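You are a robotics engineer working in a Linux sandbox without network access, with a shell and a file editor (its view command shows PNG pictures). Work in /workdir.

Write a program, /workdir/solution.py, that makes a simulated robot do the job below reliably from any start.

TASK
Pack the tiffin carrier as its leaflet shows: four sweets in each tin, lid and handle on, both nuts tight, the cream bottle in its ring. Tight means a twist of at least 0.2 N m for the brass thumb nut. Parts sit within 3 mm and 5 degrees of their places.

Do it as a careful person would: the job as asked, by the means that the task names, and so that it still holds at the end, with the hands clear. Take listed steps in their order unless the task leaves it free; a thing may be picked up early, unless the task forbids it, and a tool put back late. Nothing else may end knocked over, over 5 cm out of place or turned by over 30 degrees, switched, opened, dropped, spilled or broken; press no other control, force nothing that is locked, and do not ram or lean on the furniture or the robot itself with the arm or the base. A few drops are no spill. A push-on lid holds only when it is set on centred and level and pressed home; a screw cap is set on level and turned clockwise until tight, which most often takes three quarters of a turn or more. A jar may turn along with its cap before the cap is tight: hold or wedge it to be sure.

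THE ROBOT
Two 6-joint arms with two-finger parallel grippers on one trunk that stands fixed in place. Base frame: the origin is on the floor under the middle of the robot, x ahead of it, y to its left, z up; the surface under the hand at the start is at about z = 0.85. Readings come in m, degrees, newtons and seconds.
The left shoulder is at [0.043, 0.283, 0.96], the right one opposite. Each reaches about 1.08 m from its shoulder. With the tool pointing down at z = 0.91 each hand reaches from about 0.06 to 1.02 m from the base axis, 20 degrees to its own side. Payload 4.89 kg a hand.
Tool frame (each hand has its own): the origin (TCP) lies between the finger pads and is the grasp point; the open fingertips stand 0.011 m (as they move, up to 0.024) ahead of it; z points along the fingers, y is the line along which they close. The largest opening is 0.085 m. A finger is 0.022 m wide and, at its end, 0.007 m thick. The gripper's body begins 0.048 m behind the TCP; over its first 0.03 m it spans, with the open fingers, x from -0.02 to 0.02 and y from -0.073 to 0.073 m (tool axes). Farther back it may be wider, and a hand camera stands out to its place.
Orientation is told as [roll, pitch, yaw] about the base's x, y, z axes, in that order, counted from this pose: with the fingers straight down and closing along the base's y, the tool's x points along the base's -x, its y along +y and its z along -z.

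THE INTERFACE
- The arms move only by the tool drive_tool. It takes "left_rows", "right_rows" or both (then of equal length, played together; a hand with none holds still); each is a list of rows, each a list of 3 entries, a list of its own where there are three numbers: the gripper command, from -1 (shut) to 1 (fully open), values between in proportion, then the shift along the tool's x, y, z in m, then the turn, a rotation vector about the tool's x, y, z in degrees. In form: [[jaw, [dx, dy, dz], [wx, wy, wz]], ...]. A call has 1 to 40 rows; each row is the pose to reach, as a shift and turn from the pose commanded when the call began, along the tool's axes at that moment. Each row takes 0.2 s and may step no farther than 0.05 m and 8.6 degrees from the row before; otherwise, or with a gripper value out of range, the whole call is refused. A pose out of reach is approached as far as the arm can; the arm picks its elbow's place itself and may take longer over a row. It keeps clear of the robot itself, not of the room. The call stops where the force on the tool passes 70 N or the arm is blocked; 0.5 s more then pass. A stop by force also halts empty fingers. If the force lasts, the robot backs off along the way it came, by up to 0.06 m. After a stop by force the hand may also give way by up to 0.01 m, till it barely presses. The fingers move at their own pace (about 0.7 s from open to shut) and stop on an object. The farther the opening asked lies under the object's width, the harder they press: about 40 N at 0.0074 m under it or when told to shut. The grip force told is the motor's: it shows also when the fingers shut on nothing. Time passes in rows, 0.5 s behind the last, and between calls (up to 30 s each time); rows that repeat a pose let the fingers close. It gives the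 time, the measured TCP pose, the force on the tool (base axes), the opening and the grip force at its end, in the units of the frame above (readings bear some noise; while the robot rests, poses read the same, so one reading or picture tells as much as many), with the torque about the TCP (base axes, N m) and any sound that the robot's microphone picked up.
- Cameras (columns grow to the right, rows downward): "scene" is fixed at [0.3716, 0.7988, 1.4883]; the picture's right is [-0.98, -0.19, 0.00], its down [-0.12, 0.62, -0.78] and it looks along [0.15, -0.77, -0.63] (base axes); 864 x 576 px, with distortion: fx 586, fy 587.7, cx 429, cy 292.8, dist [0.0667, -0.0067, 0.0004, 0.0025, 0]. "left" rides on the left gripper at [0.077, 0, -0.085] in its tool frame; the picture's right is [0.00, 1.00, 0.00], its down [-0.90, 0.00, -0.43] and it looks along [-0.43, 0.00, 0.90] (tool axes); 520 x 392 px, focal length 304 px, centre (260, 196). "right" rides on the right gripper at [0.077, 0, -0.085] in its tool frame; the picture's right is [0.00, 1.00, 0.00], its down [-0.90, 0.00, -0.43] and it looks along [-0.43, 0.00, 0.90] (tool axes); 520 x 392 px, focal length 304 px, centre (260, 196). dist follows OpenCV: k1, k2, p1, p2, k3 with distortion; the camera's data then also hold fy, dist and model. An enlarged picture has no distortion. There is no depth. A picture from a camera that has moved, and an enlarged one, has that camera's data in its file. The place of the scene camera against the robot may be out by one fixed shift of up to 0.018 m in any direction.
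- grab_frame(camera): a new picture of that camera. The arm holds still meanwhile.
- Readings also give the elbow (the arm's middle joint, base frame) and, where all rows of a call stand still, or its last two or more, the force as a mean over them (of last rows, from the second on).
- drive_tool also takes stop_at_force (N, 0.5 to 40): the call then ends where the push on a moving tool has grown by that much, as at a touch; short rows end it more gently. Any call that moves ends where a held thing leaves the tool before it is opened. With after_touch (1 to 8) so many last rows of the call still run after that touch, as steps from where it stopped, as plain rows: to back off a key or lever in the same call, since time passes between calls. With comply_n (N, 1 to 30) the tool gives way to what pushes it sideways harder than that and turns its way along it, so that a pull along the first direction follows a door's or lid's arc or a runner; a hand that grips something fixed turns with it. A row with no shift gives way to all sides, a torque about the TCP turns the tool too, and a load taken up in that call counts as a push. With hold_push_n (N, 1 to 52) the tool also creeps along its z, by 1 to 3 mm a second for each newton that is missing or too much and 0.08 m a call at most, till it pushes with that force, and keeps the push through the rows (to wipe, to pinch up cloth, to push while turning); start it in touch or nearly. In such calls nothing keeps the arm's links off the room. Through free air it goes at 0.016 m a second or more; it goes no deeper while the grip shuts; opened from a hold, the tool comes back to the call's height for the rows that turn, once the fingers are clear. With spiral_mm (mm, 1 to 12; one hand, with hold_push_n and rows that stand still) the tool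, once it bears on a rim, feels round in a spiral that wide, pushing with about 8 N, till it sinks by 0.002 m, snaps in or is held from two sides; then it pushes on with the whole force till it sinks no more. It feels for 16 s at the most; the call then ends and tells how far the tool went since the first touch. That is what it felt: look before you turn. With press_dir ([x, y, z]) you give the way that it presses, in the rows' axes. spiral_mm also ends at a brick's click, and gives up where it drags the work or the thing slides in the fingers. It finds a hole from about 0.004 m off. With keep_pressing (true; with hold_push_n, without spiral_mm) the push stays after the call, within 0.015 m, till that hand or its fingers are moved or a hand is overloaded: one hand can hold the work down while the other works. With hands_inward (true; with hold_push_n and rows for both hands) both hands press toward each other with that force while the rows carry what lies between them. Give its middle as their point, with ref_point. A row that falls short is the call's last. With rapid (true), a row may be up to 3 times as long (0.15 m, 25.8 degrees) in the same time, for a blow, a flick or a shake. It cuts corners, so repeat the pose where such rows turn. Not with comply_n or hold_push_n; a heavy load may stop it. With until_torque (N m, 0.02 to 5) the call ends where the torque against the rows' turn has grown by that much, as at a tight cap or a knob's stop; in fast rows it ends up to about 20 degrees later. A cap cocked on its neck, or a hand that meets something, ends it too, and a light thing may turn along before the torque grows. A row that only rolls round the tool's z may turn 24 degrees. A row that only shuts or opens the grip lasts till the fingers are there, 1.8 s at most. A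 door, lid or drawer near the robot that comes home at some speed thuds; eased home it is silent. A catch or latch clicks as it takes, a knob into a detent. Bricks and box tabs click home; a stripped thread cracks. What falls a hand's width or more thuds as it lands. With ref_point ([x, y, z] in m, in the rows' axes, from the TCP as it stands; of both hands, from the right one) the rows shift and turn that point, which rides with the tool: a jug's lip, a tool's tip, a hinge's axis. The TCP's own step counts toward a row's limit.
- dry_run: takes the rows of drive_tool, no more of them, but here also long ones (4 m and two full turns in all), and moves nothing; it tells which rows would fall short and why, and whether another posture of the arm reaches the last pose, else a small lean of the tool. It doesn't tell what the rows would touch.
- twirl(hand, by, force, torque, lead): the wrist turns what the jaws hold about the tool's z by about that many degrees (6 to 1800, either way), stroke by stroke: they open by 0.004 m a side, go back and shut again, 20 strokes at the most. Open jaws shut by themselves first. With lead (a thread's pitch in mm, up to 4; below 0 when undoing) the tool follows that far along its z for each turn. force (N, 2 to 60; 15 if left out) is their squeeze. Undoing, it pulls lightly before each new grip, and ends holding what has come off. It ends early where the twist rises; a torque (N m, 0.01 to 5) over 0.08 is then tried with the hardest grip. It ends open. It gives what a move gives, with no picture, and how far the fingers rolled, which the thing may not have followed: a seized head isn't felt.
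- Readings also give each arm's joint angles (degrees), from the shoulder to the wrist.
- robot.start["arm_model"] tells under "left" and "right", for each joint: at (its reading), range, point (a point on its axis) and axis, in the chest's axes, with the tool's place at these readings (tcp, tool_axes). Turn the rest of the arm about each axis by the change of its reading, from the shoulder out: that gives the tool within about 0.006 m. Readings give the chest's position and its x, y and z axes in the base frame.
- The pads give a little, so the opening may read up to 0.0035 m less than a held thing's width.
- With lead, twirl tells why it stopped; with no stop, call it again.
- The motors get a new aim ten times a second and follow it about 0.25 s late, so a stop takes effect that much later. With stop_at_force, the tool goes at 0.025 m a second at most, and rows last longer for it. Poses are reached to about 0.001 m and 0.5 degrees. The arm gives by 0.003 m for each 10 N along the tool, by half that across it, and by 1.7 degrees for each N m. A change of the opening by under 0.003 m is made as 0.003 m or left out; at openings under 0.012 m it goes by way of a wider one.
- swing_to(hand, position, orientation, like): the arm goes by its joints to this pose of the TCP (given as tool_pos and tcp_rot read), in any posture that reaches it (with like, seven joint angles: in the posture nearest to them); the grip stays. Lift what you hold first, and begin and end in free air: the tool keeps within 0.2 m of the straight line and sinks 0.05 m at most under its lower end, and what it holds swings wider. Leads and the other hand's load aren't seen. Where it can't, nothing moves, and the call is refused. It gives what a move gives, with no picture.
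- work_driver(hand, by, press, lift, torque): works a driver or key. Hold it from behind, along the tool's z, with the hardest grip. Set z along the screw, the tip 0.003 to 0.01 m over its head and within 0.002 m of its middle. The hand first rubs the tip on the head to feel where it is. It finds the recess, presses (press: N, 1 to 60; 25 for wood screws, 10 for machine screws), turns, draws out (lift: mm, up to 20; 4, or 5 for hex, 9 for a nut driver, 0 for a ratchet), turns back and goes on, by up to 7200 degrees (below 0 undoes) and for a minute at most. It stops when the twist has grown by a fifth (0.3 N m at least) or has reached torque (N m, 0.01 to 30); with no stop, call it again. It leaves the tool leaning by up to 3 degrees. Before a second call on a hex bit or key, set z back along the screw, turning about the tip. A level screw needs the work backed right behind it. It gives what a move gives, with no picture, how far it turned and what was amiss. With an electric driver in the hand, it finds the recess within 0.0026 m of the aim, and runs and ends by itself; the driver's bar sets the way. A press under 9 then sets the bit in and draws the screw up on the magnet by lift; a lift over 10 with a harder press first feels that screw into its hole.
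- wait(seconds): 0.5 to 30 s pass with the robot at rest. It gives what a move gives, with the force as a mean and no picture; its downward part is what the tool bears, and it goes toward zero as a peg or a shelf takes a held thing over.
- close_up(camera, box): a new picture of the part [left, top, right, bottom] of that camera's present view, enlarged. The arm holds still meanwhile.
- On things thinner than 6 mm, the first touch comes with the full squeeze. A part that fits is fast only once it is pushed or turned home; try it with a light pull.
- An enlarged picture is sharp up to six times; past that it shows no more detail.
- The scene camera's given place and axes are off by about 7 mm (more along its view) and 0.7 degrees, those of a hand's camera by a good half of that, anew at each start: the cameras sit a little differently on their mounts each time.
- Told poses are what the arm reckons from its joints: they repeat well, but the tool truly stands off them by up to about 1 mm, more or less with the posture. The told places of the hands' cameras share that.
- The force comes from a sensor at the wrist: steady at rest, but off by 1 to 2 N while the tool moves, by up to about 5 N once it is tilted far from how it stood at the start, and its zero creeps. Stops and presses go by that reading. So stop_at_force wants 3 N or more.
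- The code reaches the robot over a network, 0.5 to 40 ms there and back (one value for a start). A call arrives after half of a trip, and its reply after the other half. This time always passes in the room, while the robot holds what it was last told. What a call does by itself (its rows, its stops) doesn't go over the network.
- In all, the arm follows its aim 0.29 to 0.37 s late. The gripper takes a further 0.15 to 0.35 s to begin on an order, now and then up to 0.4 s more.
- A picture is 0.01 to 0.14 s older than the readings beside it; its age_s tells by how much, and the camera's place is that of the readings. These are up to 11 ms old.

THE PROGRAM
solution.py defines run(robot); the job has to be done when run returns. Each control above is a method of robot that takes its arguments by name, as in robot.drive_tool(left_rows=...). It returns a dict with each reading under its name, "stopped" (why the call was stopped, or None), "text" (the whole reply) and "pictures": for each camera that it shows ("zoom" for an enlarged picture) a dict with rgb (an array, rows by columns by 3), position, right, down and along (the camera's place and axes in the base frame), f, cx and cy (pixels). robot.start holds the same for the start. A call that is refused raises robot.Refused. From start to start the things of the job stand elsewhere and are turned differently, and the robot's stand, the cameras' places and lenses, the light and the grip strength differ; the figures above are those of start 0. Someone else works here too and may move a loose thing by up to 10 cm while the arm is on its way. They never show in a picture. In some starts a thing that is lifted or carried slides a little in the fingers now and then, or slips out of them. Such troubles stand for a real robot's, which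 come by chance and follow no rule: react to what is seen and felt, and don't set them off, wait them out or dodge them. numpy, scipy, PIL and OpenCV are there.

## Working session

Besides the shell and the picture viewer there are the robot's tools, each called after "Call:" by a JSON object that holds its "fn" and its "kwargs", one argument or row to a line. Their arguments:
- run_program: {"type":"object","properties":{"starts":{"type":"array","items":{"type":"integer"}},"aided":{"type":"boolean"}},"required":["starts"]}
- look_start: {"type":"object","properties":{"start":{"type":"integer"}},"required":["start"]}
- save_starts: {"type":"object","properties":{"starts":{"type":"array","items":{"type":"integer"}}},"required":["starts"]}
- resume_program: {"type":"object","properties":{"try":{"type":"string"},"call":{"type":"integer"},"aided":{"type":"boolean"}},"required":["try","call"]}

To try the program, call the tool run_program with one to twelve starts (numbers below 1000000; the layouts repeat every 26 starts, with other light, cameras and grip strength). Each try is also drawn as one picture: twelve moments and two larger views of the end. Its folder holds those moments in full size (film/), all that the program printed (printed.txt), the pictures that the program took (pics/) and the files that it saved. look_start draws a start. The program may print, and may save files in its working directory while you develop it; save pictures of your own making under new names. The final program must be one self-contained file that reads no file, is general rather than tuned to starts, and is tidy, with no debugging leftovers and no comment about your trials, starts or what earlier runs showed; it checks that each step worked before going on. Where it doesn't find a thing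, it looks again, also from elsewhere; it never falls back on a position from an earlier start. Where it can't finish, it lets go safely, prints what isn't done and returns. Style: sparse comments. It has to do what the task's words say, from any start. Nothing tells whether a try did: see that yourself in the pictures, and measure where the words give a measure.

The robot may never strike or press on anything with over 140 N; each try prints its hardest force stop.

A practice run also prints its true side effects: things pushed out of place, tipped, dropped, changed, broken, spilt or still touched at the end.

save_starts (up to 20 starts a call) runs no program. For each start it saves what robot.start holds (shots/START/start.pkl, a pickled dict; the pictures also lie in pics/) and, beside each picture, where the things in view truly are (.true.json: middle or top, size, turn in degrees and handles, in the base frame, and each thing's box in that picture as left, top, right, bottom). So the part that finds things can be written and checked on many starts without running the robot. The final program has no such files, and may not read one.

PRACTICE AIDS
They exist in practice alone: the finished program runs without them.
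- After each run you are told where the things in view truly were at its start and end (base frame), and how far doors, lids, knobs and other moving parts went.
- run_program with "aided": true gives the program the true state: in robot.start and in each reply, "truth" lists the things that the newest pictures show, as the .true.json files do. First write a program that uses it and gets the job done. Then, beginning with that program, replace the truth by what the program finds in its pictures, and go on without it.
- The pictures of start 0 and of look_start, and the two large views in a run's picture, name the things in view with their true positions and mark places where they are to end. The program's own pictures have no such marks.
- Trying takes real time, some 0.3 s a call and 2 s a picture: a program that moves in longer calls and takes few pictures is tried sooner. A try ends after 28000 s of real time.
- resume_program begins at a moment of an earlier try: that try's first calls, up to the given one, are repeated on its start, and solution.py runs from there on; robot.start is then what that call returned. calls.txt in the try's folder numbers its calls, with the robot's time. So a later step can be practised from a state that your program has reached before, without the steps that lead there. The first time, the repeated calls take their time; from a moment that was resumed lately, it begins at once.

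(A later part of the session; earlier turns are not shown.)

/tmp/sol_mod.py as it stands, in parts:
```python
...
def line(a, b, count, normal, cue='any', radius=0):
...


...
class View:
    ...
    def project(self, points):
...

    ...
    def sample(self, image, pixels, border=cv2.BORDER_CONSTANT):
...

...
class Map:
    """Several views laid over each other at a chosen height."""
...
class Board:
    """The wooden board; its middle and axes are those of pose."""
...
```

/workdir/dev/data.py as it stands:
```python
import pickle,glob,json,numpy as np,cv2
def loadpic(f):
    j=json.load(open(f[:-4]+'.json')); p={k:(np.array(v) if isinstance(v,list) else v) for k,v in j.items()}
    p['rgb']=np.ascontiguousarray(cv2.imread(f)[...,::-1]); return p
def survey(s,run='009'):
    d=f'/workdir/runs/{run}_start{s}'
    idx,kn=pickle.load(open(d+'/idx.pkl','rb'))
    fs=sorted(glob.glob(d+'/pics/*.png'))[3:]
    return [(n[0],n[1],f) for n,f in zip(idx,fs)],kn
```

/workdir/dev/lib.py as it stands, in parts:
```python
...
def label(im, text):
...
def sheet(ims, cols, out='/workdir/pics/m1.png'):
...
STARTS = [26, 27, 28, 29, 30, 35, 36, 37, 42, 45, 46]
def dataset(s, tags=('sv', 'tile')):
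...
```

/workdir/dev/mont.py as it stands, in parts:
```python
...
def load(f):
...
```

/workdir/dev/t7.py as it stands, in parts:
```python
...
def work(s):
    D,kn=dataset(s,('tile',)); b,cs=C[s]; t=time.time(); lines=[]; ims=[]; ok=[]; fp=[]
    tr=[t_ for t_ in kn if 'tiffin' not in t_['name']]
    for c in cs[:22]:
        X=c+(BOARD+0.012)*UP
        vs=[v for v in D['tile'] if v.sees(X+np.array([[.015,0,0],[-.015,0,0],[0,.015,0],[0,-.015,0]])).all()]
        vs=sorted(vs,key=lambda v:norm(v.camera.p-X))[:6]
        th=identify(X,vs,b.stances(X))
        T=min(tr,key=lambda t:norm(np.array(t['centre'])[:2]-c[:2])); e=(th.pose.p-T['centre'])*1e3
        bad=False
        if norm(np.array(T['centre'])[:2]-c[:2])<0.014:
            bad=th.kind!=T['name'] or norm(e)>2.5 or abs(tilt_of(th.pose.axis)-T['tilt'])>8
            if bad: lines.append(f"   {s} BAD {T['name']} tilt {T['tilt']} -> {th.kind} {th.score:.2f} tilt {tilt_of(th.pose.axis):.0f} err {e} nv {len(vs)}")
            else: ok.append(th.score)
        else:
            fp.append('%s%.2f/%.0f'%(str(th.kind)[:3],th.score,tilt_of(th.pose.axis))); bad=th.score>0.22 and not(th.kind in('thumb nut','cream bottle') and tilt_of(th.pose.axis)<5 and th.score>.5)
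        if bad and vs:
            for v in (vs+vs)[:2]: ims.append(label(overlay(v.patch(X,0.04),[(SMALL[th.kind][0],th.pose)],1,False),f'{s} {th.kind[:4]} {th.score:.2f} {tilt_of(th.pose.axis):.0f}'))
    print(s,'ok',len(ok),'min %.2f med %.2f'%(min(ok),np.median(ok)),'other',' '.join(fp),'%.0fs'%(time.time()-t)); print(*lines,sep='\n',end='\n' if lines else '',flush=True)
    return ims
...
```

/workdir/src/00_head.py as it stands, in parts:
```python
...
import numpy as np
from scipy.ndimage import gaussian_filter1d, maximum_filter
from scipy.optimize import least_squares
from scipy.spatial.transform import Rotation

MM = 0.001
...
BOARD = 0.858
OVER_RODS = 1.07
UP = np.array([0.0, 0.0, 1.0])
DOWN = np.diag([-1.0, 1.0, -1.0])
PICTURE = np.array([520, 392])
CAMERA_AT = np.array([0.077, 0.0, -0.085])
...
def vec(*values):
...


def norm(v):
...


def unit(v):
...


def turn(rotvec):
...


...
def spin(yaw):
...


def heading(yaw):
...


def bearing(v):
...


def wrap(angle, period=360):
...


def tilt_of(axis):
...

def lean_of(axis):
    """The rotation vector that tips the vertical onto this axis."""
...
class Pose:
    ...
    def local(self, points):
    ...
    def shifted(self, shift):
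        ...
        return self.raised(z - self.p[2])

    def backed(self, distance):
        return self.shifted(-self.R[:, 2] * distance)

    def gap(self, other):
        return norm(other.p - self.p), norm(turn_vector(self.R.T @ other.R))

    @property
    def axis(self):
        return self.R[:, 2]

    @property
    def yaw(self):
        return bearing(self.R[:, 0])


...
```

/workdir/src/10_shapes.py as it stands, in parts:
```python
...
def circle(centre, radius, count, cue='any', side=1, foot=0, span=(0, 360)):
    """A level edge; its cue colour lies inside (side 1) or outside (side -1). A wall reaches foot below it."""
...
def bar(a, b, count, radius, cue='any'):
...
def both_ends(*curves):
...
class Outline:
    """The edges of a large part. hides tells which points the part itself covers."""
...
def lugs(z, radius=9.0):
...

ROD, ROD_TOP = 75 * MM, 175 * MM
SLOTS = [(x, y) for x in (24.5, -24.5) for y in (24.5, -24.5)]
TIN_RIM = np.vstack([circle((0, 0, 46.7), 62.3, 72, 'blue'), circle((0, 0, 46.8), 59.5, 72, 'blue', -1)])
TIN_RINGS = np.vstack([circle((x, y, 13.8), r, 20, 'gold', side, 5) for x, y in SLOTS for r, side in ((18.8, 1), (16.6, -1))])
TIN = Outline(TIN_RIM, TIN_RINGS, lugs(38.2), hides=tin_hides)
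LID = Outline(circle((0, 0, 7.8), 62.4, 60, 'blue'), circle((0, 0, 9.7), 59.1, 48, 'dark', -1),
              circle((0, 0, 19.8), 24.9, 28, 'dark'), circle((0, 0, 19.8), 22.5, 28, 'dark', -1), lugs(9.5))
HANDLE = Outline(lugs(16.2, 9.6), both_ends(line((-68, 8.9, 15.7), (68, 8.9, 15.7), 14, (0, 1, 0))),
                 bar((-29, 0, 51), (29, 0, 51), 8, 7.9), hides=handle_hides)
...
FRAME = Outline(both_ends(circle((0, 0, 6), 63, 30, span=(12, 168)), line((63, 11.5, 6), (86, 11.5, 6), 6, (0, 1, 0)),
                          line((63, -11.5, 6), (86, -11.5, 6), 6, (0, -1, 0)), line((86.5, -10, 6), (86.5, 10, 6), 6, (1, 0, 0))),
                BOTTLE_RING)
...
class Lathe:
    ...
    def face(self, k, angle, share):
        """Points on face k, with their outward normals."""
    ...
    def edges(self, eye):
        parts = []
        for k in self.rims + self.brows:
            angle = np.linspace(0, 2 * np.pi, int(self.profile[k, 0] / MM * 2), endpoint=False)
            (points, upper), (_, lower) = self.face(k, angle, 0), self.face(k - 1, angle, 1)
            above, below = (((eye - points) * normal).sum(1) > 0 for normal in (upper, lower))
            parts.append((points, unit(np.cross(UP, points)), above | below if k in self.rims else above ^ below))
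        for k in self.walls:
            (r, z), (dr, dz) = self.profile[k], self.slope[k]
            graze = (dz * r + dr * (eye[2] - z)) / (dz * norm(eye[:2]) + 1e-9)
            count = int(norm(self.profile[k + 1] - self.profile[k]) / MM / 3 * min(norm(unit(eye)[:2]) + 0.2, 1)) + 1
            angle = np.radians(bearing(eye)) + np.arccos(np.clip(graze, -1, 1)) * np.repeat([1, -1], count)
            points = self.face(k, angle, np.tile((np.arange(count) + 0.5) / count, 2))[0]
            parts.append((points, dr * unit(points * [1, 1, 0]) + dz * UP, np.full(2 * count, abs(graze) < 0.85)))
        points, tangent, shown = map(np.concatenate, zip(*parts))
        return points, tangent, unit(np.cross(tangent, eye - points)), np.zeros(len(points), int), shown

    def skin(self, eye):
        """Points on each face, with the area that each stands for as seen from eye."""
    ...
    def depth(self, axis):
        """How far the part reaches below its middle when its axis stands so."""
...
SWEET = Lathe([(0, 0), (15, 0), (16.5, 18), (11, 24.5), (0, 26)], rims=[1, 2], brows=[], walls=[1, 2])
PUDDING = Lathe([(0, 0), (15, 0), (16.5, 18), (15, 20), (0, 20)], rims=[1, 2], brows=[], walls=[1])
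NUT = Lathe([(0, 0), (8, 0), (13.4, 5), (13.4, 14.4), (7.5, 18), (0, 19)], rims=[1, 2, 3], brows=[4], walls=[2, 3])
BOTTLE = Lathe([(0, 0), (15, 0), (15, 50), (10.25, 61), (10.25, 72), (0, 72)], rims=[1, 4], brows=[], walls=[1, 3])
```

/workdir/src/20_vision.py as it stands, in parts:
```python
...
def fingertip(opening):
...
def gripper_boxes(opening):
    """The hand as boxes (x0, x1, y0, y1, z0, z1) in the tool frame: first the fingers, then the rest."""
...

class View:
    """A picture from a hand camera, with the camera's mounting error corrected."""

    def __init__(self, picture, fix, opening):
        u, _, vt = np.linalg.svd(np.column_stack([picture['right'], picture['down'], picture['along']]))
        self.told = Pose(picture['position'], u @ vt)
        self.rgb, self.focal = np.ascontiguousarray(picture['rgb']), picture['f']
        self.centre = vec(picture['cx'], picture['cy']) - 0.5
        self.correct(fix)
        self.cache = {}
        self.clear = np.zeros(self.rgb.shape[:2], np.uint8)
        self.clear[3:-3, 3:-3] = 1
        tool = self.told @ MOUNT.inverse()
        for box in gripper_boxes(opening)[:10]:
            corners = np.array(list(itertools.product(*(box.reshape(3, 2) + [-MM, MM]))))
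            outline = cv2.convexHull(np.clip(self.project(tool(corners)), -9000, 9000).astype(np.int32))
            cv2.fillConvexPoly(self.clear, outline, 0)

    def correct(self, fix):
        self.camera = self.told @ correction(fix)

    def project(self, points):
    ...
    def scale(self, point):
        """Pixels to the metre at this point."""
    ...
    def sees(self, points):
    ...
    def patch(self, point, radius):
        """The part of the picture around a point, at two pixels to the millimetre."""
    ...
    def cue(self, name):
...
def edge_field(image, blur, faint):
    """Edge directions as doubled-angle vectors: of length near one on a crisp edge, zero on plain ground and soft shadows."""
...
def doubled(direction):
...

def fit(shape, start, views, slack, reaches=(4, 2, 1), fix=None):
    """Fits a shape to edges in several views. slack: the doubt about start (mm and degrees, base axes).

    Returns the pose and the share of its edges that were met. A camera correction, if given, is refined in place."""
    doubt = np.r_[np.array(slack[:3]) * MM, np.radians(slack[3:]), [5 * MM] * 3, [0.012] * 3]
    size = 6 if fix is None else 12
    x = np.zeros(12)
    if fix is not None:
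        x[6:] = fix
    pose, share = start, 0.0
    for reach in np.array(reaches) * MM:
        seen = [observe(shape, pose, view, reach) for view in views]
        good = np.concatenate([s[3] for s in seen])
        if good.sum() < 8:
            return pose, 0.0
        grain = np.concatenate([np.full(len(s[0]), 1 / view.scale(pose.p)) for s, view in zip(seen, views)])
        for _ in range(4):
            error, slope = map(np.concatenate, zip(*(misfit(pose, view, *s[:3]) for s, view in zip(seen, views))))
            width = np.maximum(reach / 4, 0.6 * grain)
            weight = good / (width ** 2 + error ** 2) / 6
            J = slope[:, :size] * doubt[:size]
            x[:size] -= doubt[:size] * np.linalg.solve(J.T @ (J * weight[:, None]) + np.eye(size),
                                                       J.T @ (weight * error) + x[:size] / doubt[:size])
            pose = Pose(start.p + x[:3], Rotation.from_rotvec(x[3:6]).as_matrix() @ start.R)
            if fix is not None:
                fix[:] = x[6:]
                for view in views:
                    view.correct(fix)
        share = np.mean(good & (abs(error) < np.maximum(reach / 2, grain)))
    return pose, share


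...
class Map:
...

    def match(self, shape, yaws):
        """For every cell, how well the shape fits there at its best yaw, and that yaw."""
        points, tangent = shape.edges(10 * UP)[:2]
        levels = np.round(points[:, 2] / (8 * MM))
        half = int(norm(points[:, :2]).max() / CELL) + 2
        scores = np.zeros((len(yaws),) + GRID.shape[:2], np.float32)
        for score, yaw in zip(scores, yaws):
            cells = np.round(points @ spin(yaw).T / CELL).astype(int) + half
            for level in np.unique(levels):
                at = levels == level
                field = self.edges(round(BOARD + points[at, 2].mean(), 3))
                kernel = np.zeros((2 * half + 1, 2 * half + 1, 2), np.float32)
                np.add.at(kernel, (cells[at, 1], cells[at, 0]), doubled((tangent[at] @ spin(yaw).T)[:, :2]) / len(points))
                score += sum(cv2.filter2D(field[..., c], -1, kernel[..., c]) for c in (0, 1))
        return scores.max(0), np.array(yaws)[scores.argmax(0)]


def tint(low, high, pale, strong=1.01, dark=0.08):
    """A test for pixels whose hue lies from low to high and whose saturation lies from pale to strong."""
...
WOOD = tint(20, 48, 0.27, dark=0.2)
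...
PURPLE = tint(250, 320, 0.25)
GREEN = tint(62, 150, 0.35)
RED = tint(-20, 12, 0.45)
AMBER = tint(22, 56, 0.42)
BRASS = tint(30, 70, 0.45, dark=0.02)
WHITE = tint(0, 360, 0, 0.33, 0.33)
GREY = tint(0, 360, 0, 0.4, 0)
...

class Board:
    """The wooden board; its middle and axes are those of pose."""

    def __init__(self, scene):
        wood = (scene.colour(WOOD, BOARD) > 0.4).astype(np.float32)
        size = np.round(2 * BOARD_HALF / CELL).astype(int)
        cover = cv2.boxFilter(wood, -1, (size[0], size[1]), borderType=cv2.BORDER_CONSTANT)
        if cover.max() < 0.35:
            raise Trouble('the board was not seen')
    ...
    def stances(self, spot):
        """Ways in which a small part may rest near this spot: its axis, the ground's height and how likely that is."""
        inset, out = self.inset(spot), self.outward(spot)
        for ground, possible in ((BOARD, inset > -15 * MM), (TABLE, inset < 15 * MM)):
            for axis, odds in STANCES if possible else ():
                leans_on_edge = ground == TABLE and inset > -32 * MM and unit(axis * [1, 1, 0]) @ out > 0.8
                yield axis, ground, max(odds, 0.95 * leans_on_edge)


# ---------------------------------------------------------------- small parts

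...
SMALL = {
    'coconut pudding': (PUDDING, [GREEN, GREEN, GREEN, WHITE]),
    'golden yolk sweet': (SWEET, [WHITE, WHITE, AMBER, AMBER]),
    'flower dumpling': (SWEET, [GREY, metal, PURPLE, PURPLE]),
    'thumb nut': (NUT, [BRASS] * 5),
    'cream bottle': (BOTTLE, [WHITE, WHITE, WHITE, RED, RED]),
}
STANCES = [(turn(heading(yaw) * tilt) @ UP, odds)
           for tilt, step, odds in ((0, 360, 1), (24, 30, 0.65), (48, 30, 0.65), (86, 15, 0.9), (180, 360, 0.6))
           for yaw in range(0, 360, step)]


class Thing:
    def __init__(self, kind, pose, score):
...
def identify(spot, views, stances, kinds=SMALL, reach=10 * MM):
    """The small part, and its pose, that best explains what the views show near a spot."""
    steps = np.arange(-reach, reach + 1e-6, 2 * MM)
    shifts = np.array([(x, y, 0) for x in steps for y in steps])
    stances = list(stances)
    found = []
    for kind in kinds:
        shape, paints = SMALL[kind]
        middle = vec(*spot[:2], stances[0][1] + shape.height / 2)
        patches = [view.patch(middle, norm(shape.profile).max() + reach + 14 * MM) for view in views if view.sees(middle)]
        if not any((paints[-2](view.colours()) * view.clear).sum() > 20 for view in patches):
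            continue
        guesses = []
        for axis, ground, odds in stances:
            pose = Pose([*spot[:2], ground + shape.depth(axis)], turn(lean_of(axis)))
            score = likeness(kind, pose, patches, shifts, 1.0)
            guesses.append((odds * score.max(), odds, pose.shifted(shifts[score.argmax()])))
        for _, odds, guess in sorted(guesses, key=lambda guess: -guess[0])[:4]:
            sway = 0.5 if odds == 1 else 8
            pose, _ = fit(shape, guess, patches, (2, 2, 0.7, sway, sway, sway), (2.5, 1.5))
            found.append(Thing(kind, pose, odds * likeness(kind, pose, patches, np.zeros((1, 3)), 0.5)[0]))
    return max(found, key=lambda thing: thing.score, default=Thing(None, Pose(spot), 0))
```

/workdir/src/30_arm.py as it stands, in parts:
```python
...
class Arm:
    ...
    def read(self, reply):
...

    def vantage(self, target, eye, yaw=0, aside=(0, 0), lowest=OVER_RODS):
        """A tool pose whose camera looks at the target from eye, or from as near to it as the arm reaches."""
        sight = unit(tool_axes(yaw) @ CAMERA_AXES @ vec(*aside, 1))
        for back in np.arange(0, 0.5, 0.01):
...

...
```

View /workdir/pics/m1.png

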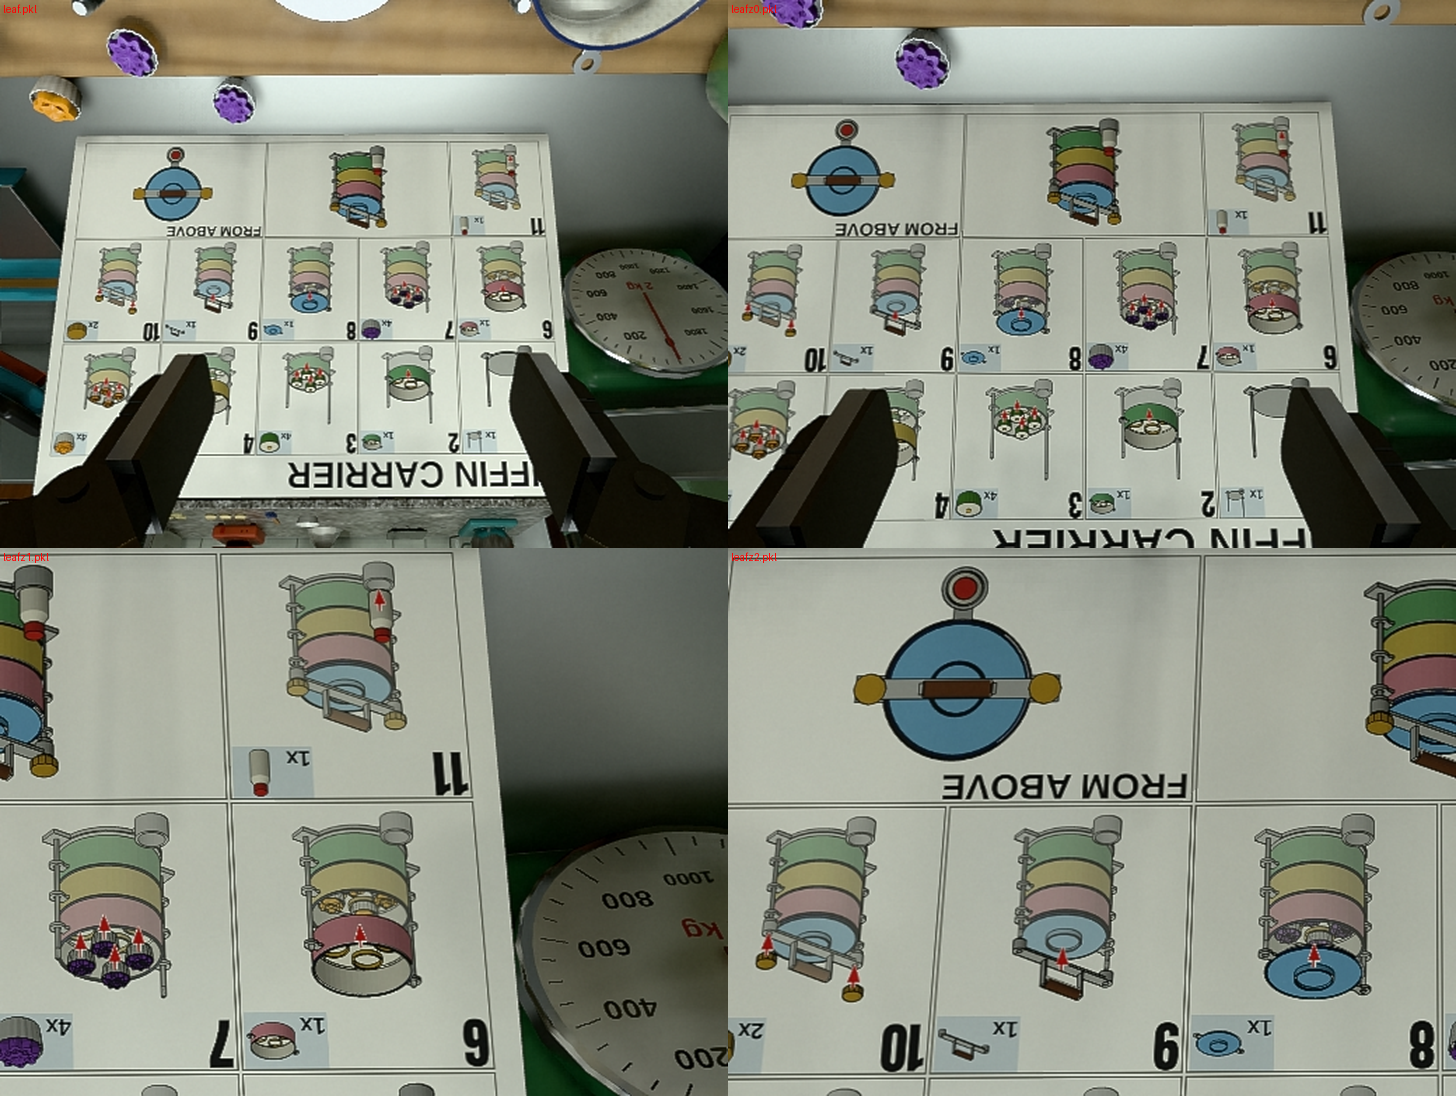

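```bash
cd /workdir/dev; cat > t11.py <<'E'
from lib import *
j=json.load(open('../start0/pics/000_scene.json'))
K=np.array([[j['f'],0,j['cx']],[0,j['fy'],j['cy']],[0,0,1]]); R=np.column_stack([j['right'],j['down'],j['along']]); C=np.array(j['position'])
def ray(u,v):
    x=cv2.undistortPoints(np.array([[[u,v]]],float),K,np.array(j['dist']))[0,0]; return R@np.r_[x,1]
def hit(r,k,val): return C+r*(val-C[k])/r[k]
bl=hit(ray(226,318),2,.85); print(bl*1e3)
tl=hit(ray(80,160),1,bl[1]); print(tl*1e3, np.degrees(np.arctan2(tl[0]-bl[0],tl[2]-bl[2])))
tr=hit(ray(222,64),2,tl[2]); print(tr*1e3)
print('scale foot',hit(ray(40,392),2,.85)*1e3, 'sealer',hit(ray(300,150),2,.85)*1e3,hit(ray(335,130),2,.85)*1e3)
ims=[]
for s in STARTS:
    D,kn=dataset(s,('sv',)); m=Map(D['sv']); b=Board(m)
    G=np.stack(np.meshgrid(np.arange(-.6,.6,.002),np.arange(0.36,-.26,-.002)),-1)
    P=b.pose(np.dstack([G[...,1],-G[...,0],0*G[...,0]-0.008]))
    acc=0;w=0
    for v in D['sv']:
        px=v.project(P); c=v.sample(v.clear,px)[...,None].astype(float); acc=acc+v.sample(v.rgb,px)*c; w=w+c
    im=(acc/np.maximum(w,1)).astype(np.uint8)
    for x in (0.2,): cv2.line(im,(0,int((.36-x)/.002)),(600,int((.36-x)/.002)),(255,0,0),1)
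    ims.append(label(im,str(s)))
sheet(ims,3)
E
python3 t11.py
```

```text
[836.1 145.7 850. ]
[ 986.61  145.7  1114.15] 29.672675993999235
[ 982.01 -271.29 1114.15]
scale foot [1018.    339.67  850.  ] sealer [ 940.33 -473.89  850.  ] [ 892.5  -605.11  850.  ]
```

View /workdir/pics/m1.png

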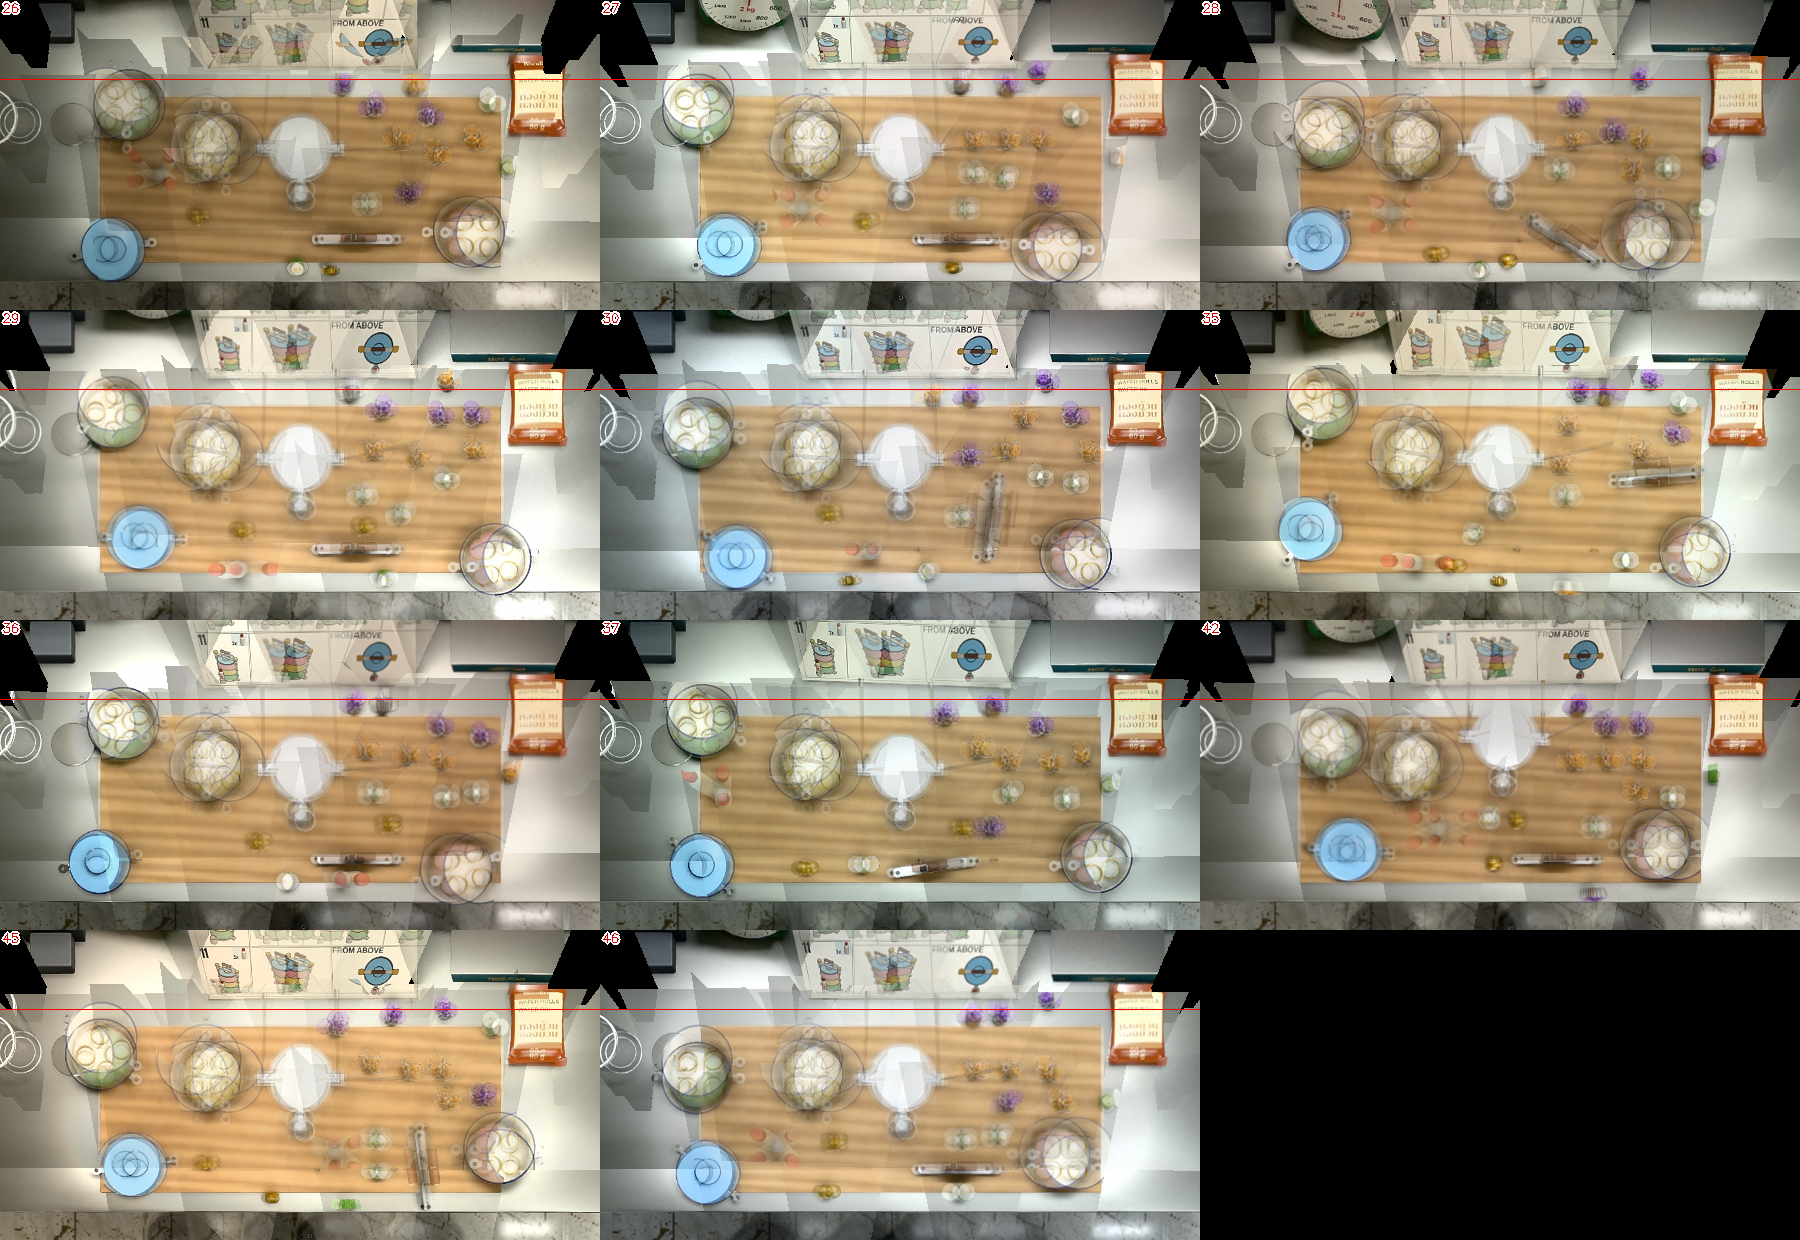

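```bash
cd /workdir; python3 - <<'E'
import re
p='src/00_head.py'; s=open(p).read()
s=s.replace("from scipy.ndimage import gaussian_filter1d, maximum_filter\nfrom scipy.optimize import least_squares\n","from scipy.linalg import block_diag\nfrom scipy.ndimage import gaussian_filter1d, maximum_filter\nfrom scipy.spatial import cKDTree\n")
s=s.replace("OVER_RODS = 1.07\n","")
s=s.replace("UP = np.array([0.0, 0.0, 1.0])\n","UP = np.array([0.0, 0.0, 1.0])\nLEVEL = np.array([1.0, 1.0, 0.0])\n")
s=s.replace('''    def gap(self, other):''','''    def spun(self, yaw):
        return Pose(self.p, self.R @ spin(yaw))

    def gap(self, other):''')
s=s.replace('''    @property
    def yaw(self):''','''    @property
    def tilt(self):
        return tilt_of(self.axis)

    @property
    def yaw(self):''')
open(p,'w').write(s)

p='src/10_shapes.py'; s=open(p).read()
s=s.replace('''ROD, ROD_TOP = 75 * MM, 175 * MM
SLOTS = [(x, y) for x in (24.5, -24.5) for y in (24.5, -24.5)]
TIN_RIM = np.vstack([circle((0, 0, 46.7), 62.3, 72, 'blue'), circle((0, 0, 46.8), 59.5, 72, 'blue', -1)])
TIN_RINGS = np.vstack([circle((x, y, 13.8), r, 20, 'gold', side, 5) for x, y in SLOTS for r, side in ((18.8, 1), (16.6, -1))])
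TIN = Outline(TIN_RIM, TIN_RINGS, lugs(38.2), hides=tin_hides)
''','''def tin_outline(slots):
    rings = [circle((x, y, 13.8), r, 20, 'gold', side, 5) for x, y in slots for r, side in ((18.8, 1), (16.6, -1))]
    return Outline(TIN_RIM, lugs(38.2), *rings, hides=tin_hides)


def rods_outline(low):
    return Outline(both_ends(bar((75, 0, max(low, 120)), (75, 0, 173), 16, 3), circle((75, 0, 174.5), 2.6, 12)))


ROD, ROD_TOP = 75 * MM, 175 * MM
SLOTS = [(x, y) for y in (-24.5, 24.5) for x in (24.5, -24.5)]
TIN_RIM = np.vstack([circle((0, 0, 46.7), 62.3, 72, 'blue'), circle((0, 0, 46.8), 59.5, 72, 'blue', -1)])
TIN = tin_outline(SLOTS)
''')
s=s.replace("points * [1, 1, 0]","points * LEVEL")
s+='''ROUND = Outline(circle((0, 0, 15), 14, 24), circle((0, 0, 17), 16.5, 24))


def spaced(low, high, step=5):
    return np.linspace(low, high, int(abs(high - low) / step) + 2)


def turned(profile, x=0, y=0):
    """Points on the surface that a profile (radius, height) sweeps about an upright axis."""
    rings = [a + share * (b - a) for a, b in zip(np.array(profile[:-1]), np.array(profile[1:]))
             for share in np.linspace(0, 1, int(norm(b - a) / 5) + 2)]
    return MM * np.array([(x + r * np.cos(a), y + r * np.sin(a), z) for r, z in rings
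                          for a in np.linspace(0, 2 * np.pi, int(1.5 * r) + 4, endpoint=False)])


def block(*ranges, step=5):
    return MM * np.array(list(itertools.product(*(spaced(*span, step) for span in ranges))))


def lug_solids(low, high):
    return [turned([(9.5, low), (9.5, high), (4, high)], x) for x in (75, -75)]


TIN_SOLIDS = [np.vstack([turned([(62.4, 0), (62.4, 48), (59.5, 48), (59.5, 14)])]
                        + [turned([(18.8, 13.8), (16.6, 13.8)], x, y) for x, y in SLOTS])] + lug_solids(35, 38.2)
LID_SOLIDS = [turned([(62.4, 0), (62.4, 9.7), (25, 9.7)]), turned([(25, 9.7), (25, 19.8), (0, 19.8)])] + lug_solids(6, 9.5)
HANDLE_SOLIDS = [block((-68, 68), (-9, 9), (12, 16)), block((-33, 33), (-8, 8), (43, 58)),
                 block((31, 33), (-7, 7), (16, 43)), block((-33, -31), (-7, 7), (16, 43))] + lug_solids(0, 16.2)
FRAME_SOLIDS = [turned([(63, 0), (63, 6)]), turned([(20.2, 0), (20.2, 25.7), (16.3, 25.7)], 0, 92.3),
                turned([(3, 6), (3, 175)], 75), turned([(3, 6), (3, 175)], -75)]
'''
open(p,'w').write(s)

p='src/20_vision.py'; s=open(p).read()
s=s.replace('''        for box in gripper_boxes(opening)[:10]:
            corners = np.array(list(itertools.product(*(box.reshape(3, 2) + [-MM, MM]))))
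            outline = cv2.convexHull(np.clip(self.project(tool(corners)), -9000, 9000).astype(np.int32))
            cv2.fillConvexPoly(self.clear, outline, 0)
''','''        for box in gripper_boxes(opening)[:10]:
            self.hide(tool(corners(box)))

    def hide(self, points):
        outline = cv2.convexHull(np.clip(self.project(points), -9000, 9000).astype(np.int32))
        cv2.fillConvexPoly(self.clear, outline, 0)
        cv2.polylines(self.clear, [outline], True, 0, max(int(2 * MM * self.scale(points.mean(0))), 1))
''')
s=s.replace('''class View:''','''def corners(boxes):
    return np.array([corner for box in boxes.reshape(-1, 3, 2) for corner in itertools.product(*box)])


class View:''')
s=s.replace('''def fit(shape, start, views, slack, reaches=(4, 2, 1), fix=None):
    """Fits a shape to edges in several views. slack: the doubt about start (mm and degrees, base axes).
''','''def fit(shape, start, views, slack, reaches=(4, 2, 1), axes=np.eye(3), fix=None):
    """Fits a shape to edges in several views. slack: the doubt about start (mm and degrees, in these axes).
''')
s=s.replace('''    doubt = np.r_[np.array(slack[:3]) * MM, np.radians(slack[3:]), [5 * MM] * 3, [0.012] * 3]
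    size = 6 if fix is None else 12
    x = np.zeros(12)
    if fix is not None:
        x[6:] = fix
''','''    size = 6 if fix is None else 12
    doubt = block_diag(axes * slack[:3] * MM, axes * np.radians(slack[3:]), np.eye(3) * 5 * MM, np.eye(3) * 0.012)[:size, :size]
    x = np.zeros(6) if fix is None else np.r_[np.zeros(6), fix]
''')
s=s.replace('''            J = slope[:, :size] * doubt[:size]
            x[:size] -= doubt[:size] * np.linalg.solve(J.T @ (J * weight[:, None]) + np.eye(size),
                                                       J.T @ (weight * error) + x[:size] / doubt[:size])
''','''            J = slope[:, :size] @ doubt
            x -= doubt @ np.linalg.solve(J.T @ (J * weight[:, None]) + np.eye(size),
                                         J.T @ (weight * error) + np.linalg.solve(doubt, x))
''')
s=s.replace('''    def match(self, shape, yaws):
        """For every cell, how well the shape fits there at its best yaw, and that yaw."""''','''    def match(self, shape, yaws, base=BOARD):
        """For every cell, how well the shape fits there at its best yaw, and that yaw."""''')
s=s.replace("round(BOARD + points[at, 2].mean(), 3)","round(base + points[at, 2].mean(), 3)")
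s=s.replace("BRASS = tint(30, 70, 0.45, dark=0.02)","BRASS = tint(32, 70, 0.72, dark=0.02)")
s=s.replace("axis * [1, 1, 0]","axis * LEVEL")
i=s.index("# ---------------------------------------------------------------- small parts")
s=s[:i].rstrip('\n')+'\n'
open(p,'w').write(s)
E
cat > src/25_parts.py <<'E'


# ---------------------------------------------------------------- parts

def pinch(point, closing, approach, bite, width):
    """The tool pose whose fingertips pass this point by bite when they hold something this wide."""
    return Pose(point + approach * (bite - fingertip(width)), np.column_stack([np.cross(closing, approach), closing, approach]))


class Hold:
    """A way to hold a thing: the tool's pose, the thing's width there and the openings to come in and to grip with."""

    def __init__(self, pose, width, gap, pinched, cost):
        self.pose, self.width, self.cost = pose, width * MM, cost
        self.open, self.shut = (width + gap) * MM, max(width - pinched, 0) * MM


class Kind:
    small = soft = False

    def __init__(self, name, shape, solids):
        self.name, self.shape, self.solids = name, shape, solids
        self.body = np.vstack(solids)
        self.boxes = np.array([np.column_stack([solid.min(0), solid.max(0)]).ravel() for solid in solids])
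        self.middle = (self.body.min(0) + self.body.max(0)) / 2
        self.radius = norm(self.body - self.middle).max()


class Layer(Kind):
    """A part that slides down the rods. It comes to rest with its base at seat; its holes begin at eyelet."""

    def __init__(self, name, shape, solids, seat, eyelet, grips, hue=None):
        super().__init__(name, shape, solids)
        self.seat, self.eyelet, self.grips, self.hue = seat * MM, eyelet * MM, grips, hue

    def holds(self, pose):
        for point, across, bite, width, gap, cost in self.grips:
            for closing in (heading(across), -heading(across)):
                yield Hold(pose @ pinch(vec(*point) * MM, closing, -UP, bite * MM, width * MM), width, gap, 10, cost)


class Small(Kind):
    """A round part with a colour test for each face. Its grips (height, width, bite) are for standing and for lying."""
    small = True

    def __init__(self, name, shape, paints, grips, pinched, steady):
        super().__init__(name, shape, [turned(shape.profile / MM)])
        self.paints, self.grips, self.pinched, self.steady = paints, grips, pinched, steady
        self.soft = shape in (SWEET, PUDDING)

    def holds(self, pose):
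        upright, level = pose.tilt < 9, not 9 <= pose.tilt <= 165
        height, width, bite = self.grips[0 if upright else -1]
        point = pose.p + pose.axis * (height * MM - self.shape.height / 2)
        for yaw in range(0, 360, 10) if level else bearing(pose.axis) + vec(90, -90, 75, -75, 105, -105):
            closing = unit(heading(yaw) - (not level) * pose.axis * (pose.axis @ heading(yaw)))
            down = unit(closing * closing[2] - UP)
            for pitch, shallow, gap in itertools.product([0] if upright else range(-45, 46, 5), [0] if upright else [0, 3], (11, 7)):
                approach = turn(closing * pitch) @ down
                askew = np.degrees(np.arccos(np.clip(-approach @ pose.axis, -1, 1)))
                cost = askew / 3 + 60 * abs(closing[2]) + shallow + (11 - gap)
                yield Hold(pinch(point, closing, approach, (bite - shallow) * MM, width * MM), width, gap, self.pinched, cost)


def metal(hsv):
    return GREY(hsv) | WOOD(hsv)


WALL_GRIPS = [(61 * heading(side * (90 + off)) + 48 * UP, side * (90 + off), 21, 3, 22, abs(off) / 3)
              for side in (1, -1) for off in range(-40, 41, 10)]
TINS = [Layer(f'{colour} tin', TIN, TIN_SOLIDS, 6 + 44 * k, 35, WALL_GRIPS, hue)
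        for k, (colour, hue) in enumerate((('green', 110), ('yellow', 48), ('pink', 350)))]
COVER = Layer('lid', LID, LID_SOLIDS, 138, 6, [((0, 0, 19.8), off, 8.3, 50, 14, abs(off) / 5) for off in range(-90, 90, 15)])
YOKE = Layer('handle', HANDLE, HANDLE_SOLIDS, 147.5, 0, [((0, 0, 51), 90, 12, 16, 18, 0)])
BASE = Kind('frame', FRAME, FRAME_SOLIDS)
SWEETS = [Small('coconut pudding', PUDDING, [GREEN, GREEN, GREEN, WHITE], [(18, 33, 9)], 3.2, 20),
          Small('golden yolk sweet', SWEET, [WHITE, WHITE, AMBER, AMBER], [(18, 33, 9)], 3.2, 20),
          Small('flower dumpling', SWEET, [GREY, metal, PURPLE, PURPLE], [(18, 33, 9)], 3.2, 20)]
THUMB_NUT = Small('thumb nut', NUT, [BRASS] * 5, [(10, 26.5, 3), (10, 26.5, 7)], 7, 10)
CREAM = Small('cream bottle', BOTTLE, [WHITE, WHITE, WHITE, RED, RED], [(66, 20.5, 5), (40, 30, 9)], 4, 0)
SMALL = SWEETS + [THUMB_NUT, CREAM]


class Thing:
    def __init__(self, kind, pose, score=1.0):
        self.kind, self.pose, self.score = kind, pose, score
        self.inspected = False

    @property
    def middle(self):
        return self.pose(self.kind.middle)

    @property
    def body(self):
        return self.pose(self.kind.body)


def tin_kind(pose, views):
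    """Tells the tins apart by the hue of their outer wall."""
    wall, colours = turned([(62, 14), (62, 30)]), []
    for view in views:
        facing = (unit(pose.local(view.camera.p) - wall) * unit(wall * LEVEL)).sum(1) > 0.2
        colours.extend(view.sample(view.colours(), view.project(pose(wall[facing & view.sees(pose(wall))]))))
    hue, saturation, _ = np.reshape(colours, (-1, 3)).T
    return max(TINS, key=lambda kind: np.sum((abs(wrap(hue - kind.hue)) < 28) & (saturation > 0.2)))


def likeness(kind, pose, patches, shifts, blur):
    """How much the pictures look like this small part, by edges and colours, for each shift of its pose."""
    edges, faces = np.zeros((2, len(shifts))), np.zeros((len(kind.paints), 2, len(shifts)))
    for view in patches:
        eye = pose.local(view.camera.p)
        offsets = (view.project(pose.p + shifts) - view.project(pose.p))[:, None]
        points, tangent, _, _, shown = kind.shape.edges(eye)
        pixels = view.project(pose(points[shown]))
        along = doubled(view.project(pose(points[shown] + 1e-4 * tangent[shown])) - pixels)
        if blur not in view.cache:
            field = cv2.GaussianBlur(edge_field(view.cue('any'), 1.0, 0.02), (0, 0), 2 * blur)
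            view.cache[blur] = np.dstack([field * view.clear[..., None], view.clear.astype(np.float32)])
        found = view.sample(view.cache[blur], pixels + offsets)
        edges += (found[..., :2] * along).sum((1, 2)), found[..., 2].sum(1) * 0.7 + 15
        for total, test, points, area in zip(faces, kind.paints, *kind.shape.skin(eye)):
            if test not in view.cache:
                view.cache[test] = np.dstack([test(view.colours()) * view.clear, view.clear]).astype(np.float32)
            if area.any():
                pixels = view.project(pose(points[area > 0]))
                total += (area[area > 0] @ view.sample(view.cache[test], pixels + offsets)).T
    weight = np.sqrt(faces[:, 1]) + 1e-9
    return edges[0] / edges[1] * (faces[:, 0] / weight).sum(0) / weight.sum(0)


def lattice(reach, first=vec(1, 0, 0), second=vec(0, 1, 0)):
    steps = np.arange(-reach, reach + 1e-6, 2 * MM)
    return np.array([a * first + b * second for a in steps for b in steps])


def best_guess(kind, guesses, views, shifts, axes=np.eye(3)):
    """Of the guesses (pose, odds, slack) at a small part, each tried at all shifts, the one that fits the views best."""
    middle = guesses[0][0].p
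    patches = [view.patch(middle, kind.radius + abs(shifts).max() + 14 * MM) for view in views]
    if not any((kind.paints[-2](view.colours()) * view.clear).sum() > 20 for view in patches):
        return Thing(kind, guesses[0][0], 0)
    ranked, found = [], []
    for pose, odds, slack in guesses:
        score = likeness(kind, pose, patches, shifts, 1.0)
        ranked.append((odds * score.max(), pose.shifted(shifts[score.argmax()]), odds, slack))
    for _, guess, odds, slack in sorted(ranked, key=lambda entry: -entry[0])[:4]:
        pose, _ = fit(kind.shape, guess, patches, slack, (2.5, 1.5), axes)
        found.append(Thing(kind, pose, odds * likeness(kind, pose, patches, np.zeros((1, 3)), 0.5)[0]))
    return max(found, key=lambda thing: thing.score)


def identify(spot, views, stances, kinds=SMALL, reach=10 * MM):
    """The small part, and its pose, that best explains what the views show near a spot."""
    found, stances = [], list(stances)
    for kind in kinds:
        guesses = [(Pose([*spot[:2], ground + kind.shape.depth(axis)], turn(lean_of(axis))), odds,
                    (2, 2, 0.7, 0.5, 0.5, 0.5) if odds == 1 else (2, 2, 1.5, 8, 8, 8)) for axis, ground, odds in stances]
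        found.append(best_guess(kind, guesses, views, lattice(reach)))
    return max(found, key=lambda thing: thing.score)
E
python3 - <<'E'
p='/workdir/src/20_vision.py'; s=open(p).read()
s=s.replace('''class Board:''','''STANCES = [(turn(heading(yaw) * tilt) @ UP, odds)
           for tilt, step, odds in ((0, 360, 1), (24, 30, 0.65), (48, 30, 0.65), (86, 15, 0.9), (180, 360, 0.6))
           for yaw in range(0, 360, step)]


class Board:''')
open(p,'w').write(s)
p='/workdir/dev/t7.py'; s=open(p).read()
s=s.replace("th.kind!=T['name']","th.kind.name!=T['name']").replace("{th.kind}","{th.kind.name}").replace("str(th.kind)[:3]","th.kind.name[:3]").replace("th.kind in(","th.kind.name in(").replace("SMALL[th.kind][0]","th.kind.shape").replace("th.kind[:4]","th.kind.name[:4]")
open(p,'w').write(s)
E
sed -i 's/lowest=OVER_RODS/lowest=1.07/' src/30_arm.py
cd dev; export OMP_NUM_THREADS=1 OPENBLAS_NUM_THREADS=1; python3 t7.py
```

```text
26 ok 12 min 0.33 med 0.46 other thu0.55/0 thu0.25/0 gol0.13/83 cre0.58/0 gol0.19/91 gol0.12/89 gol0.10/0 gol0.07/0 gol0.13/83 gol0.12/86 13s
27 ok 12 min 0.35 med 0.43 other thu0.55/0 cre0.67/0 thu0.50/48 gol0.21/80 gol0.08/85 gol0.21/89 gol0.06/0 gol0.09/84 gol0.13/84 cre0.15/90 14s
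28 ok 12 min 0.34 med 0.47 other thu0.55/0 thu0.58/0 cre0.64/0 gol0.09/47 coc0.00/0 gol0.21/81 gol0.04/49 gol0.21/89 gol0.20/89 gol0.14/80 13s
29 ok 12 min 0.38 med 0.45 other thu0.60/0 thu0.55/0 cre0.63/0 gol0.16/48 gol0.09/49 gol0.15/84 gol0.22/90 gol0.21/0 gol0.13/82 gol0.25/91 13s
30 ok 12 min 0.39 med 0.44 other thu0.49/0 cre0.67/0 thu0.20/50 cre0.09/88 gol0.17/80 gol0.20/88 cre0.16/86 gol0.16/176 cre0.13/89 gol0.23/85 13s
35 ok 12 min 0.36 med 0.44 other thu0.40/0 thu0.22/91 cre0.48/0 gol0.22/89 gol0.16/0 gol0.23/85 gol0.18/20 gol0.16/84 gol0.26/92 gol0.08/0 14s
36 ok 12 min 0.34 med 0.44 other thu0.59/0 thu0.57/0 cre0.59/0 gol0.07/89 gol0.09/81 gol0.19/79 gol0.20/89 gol0.15/25 gol0.25/90 gol0.14/80 14s
37 ok 12 min 0.40 med 0.52 other thu0.59/0 thu0.61/0 cre0.79/0 gol0.09/46 gol0.16/84 gol0.25/89 gol0.16/90 gol0.26/89 coc0.00/0 coc0.00/0 14s
42 ok 12 min 0.42 med 0.49 other thu0.57/0 thu0.60/0 gol0.06/48 gol0.12/89 gol0.08/24 flo0.15/87 cre0.81/0 gol0.25/89 gol0.17/86 gol0.23/0 12s
45 ok 12 min 0.40 med 0.44 other thu0.60/0 thu0.67/46 cre0.61/0 gol0.10/26 gol0.13/85 gol0.23/90 gol0.14/79 gol0.25/88 gol0.17/89 coc0.00/0 11s
46 ok 12 min 0.35 med 0.40 other thu0.53/0 thu0.51/0 cre0.77/0 gol0.11/84 gol0.23/89 gol0.21/80 gol0.15/78 gol0.04/50 gol0.08/0 gol0.07/44 13s
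```

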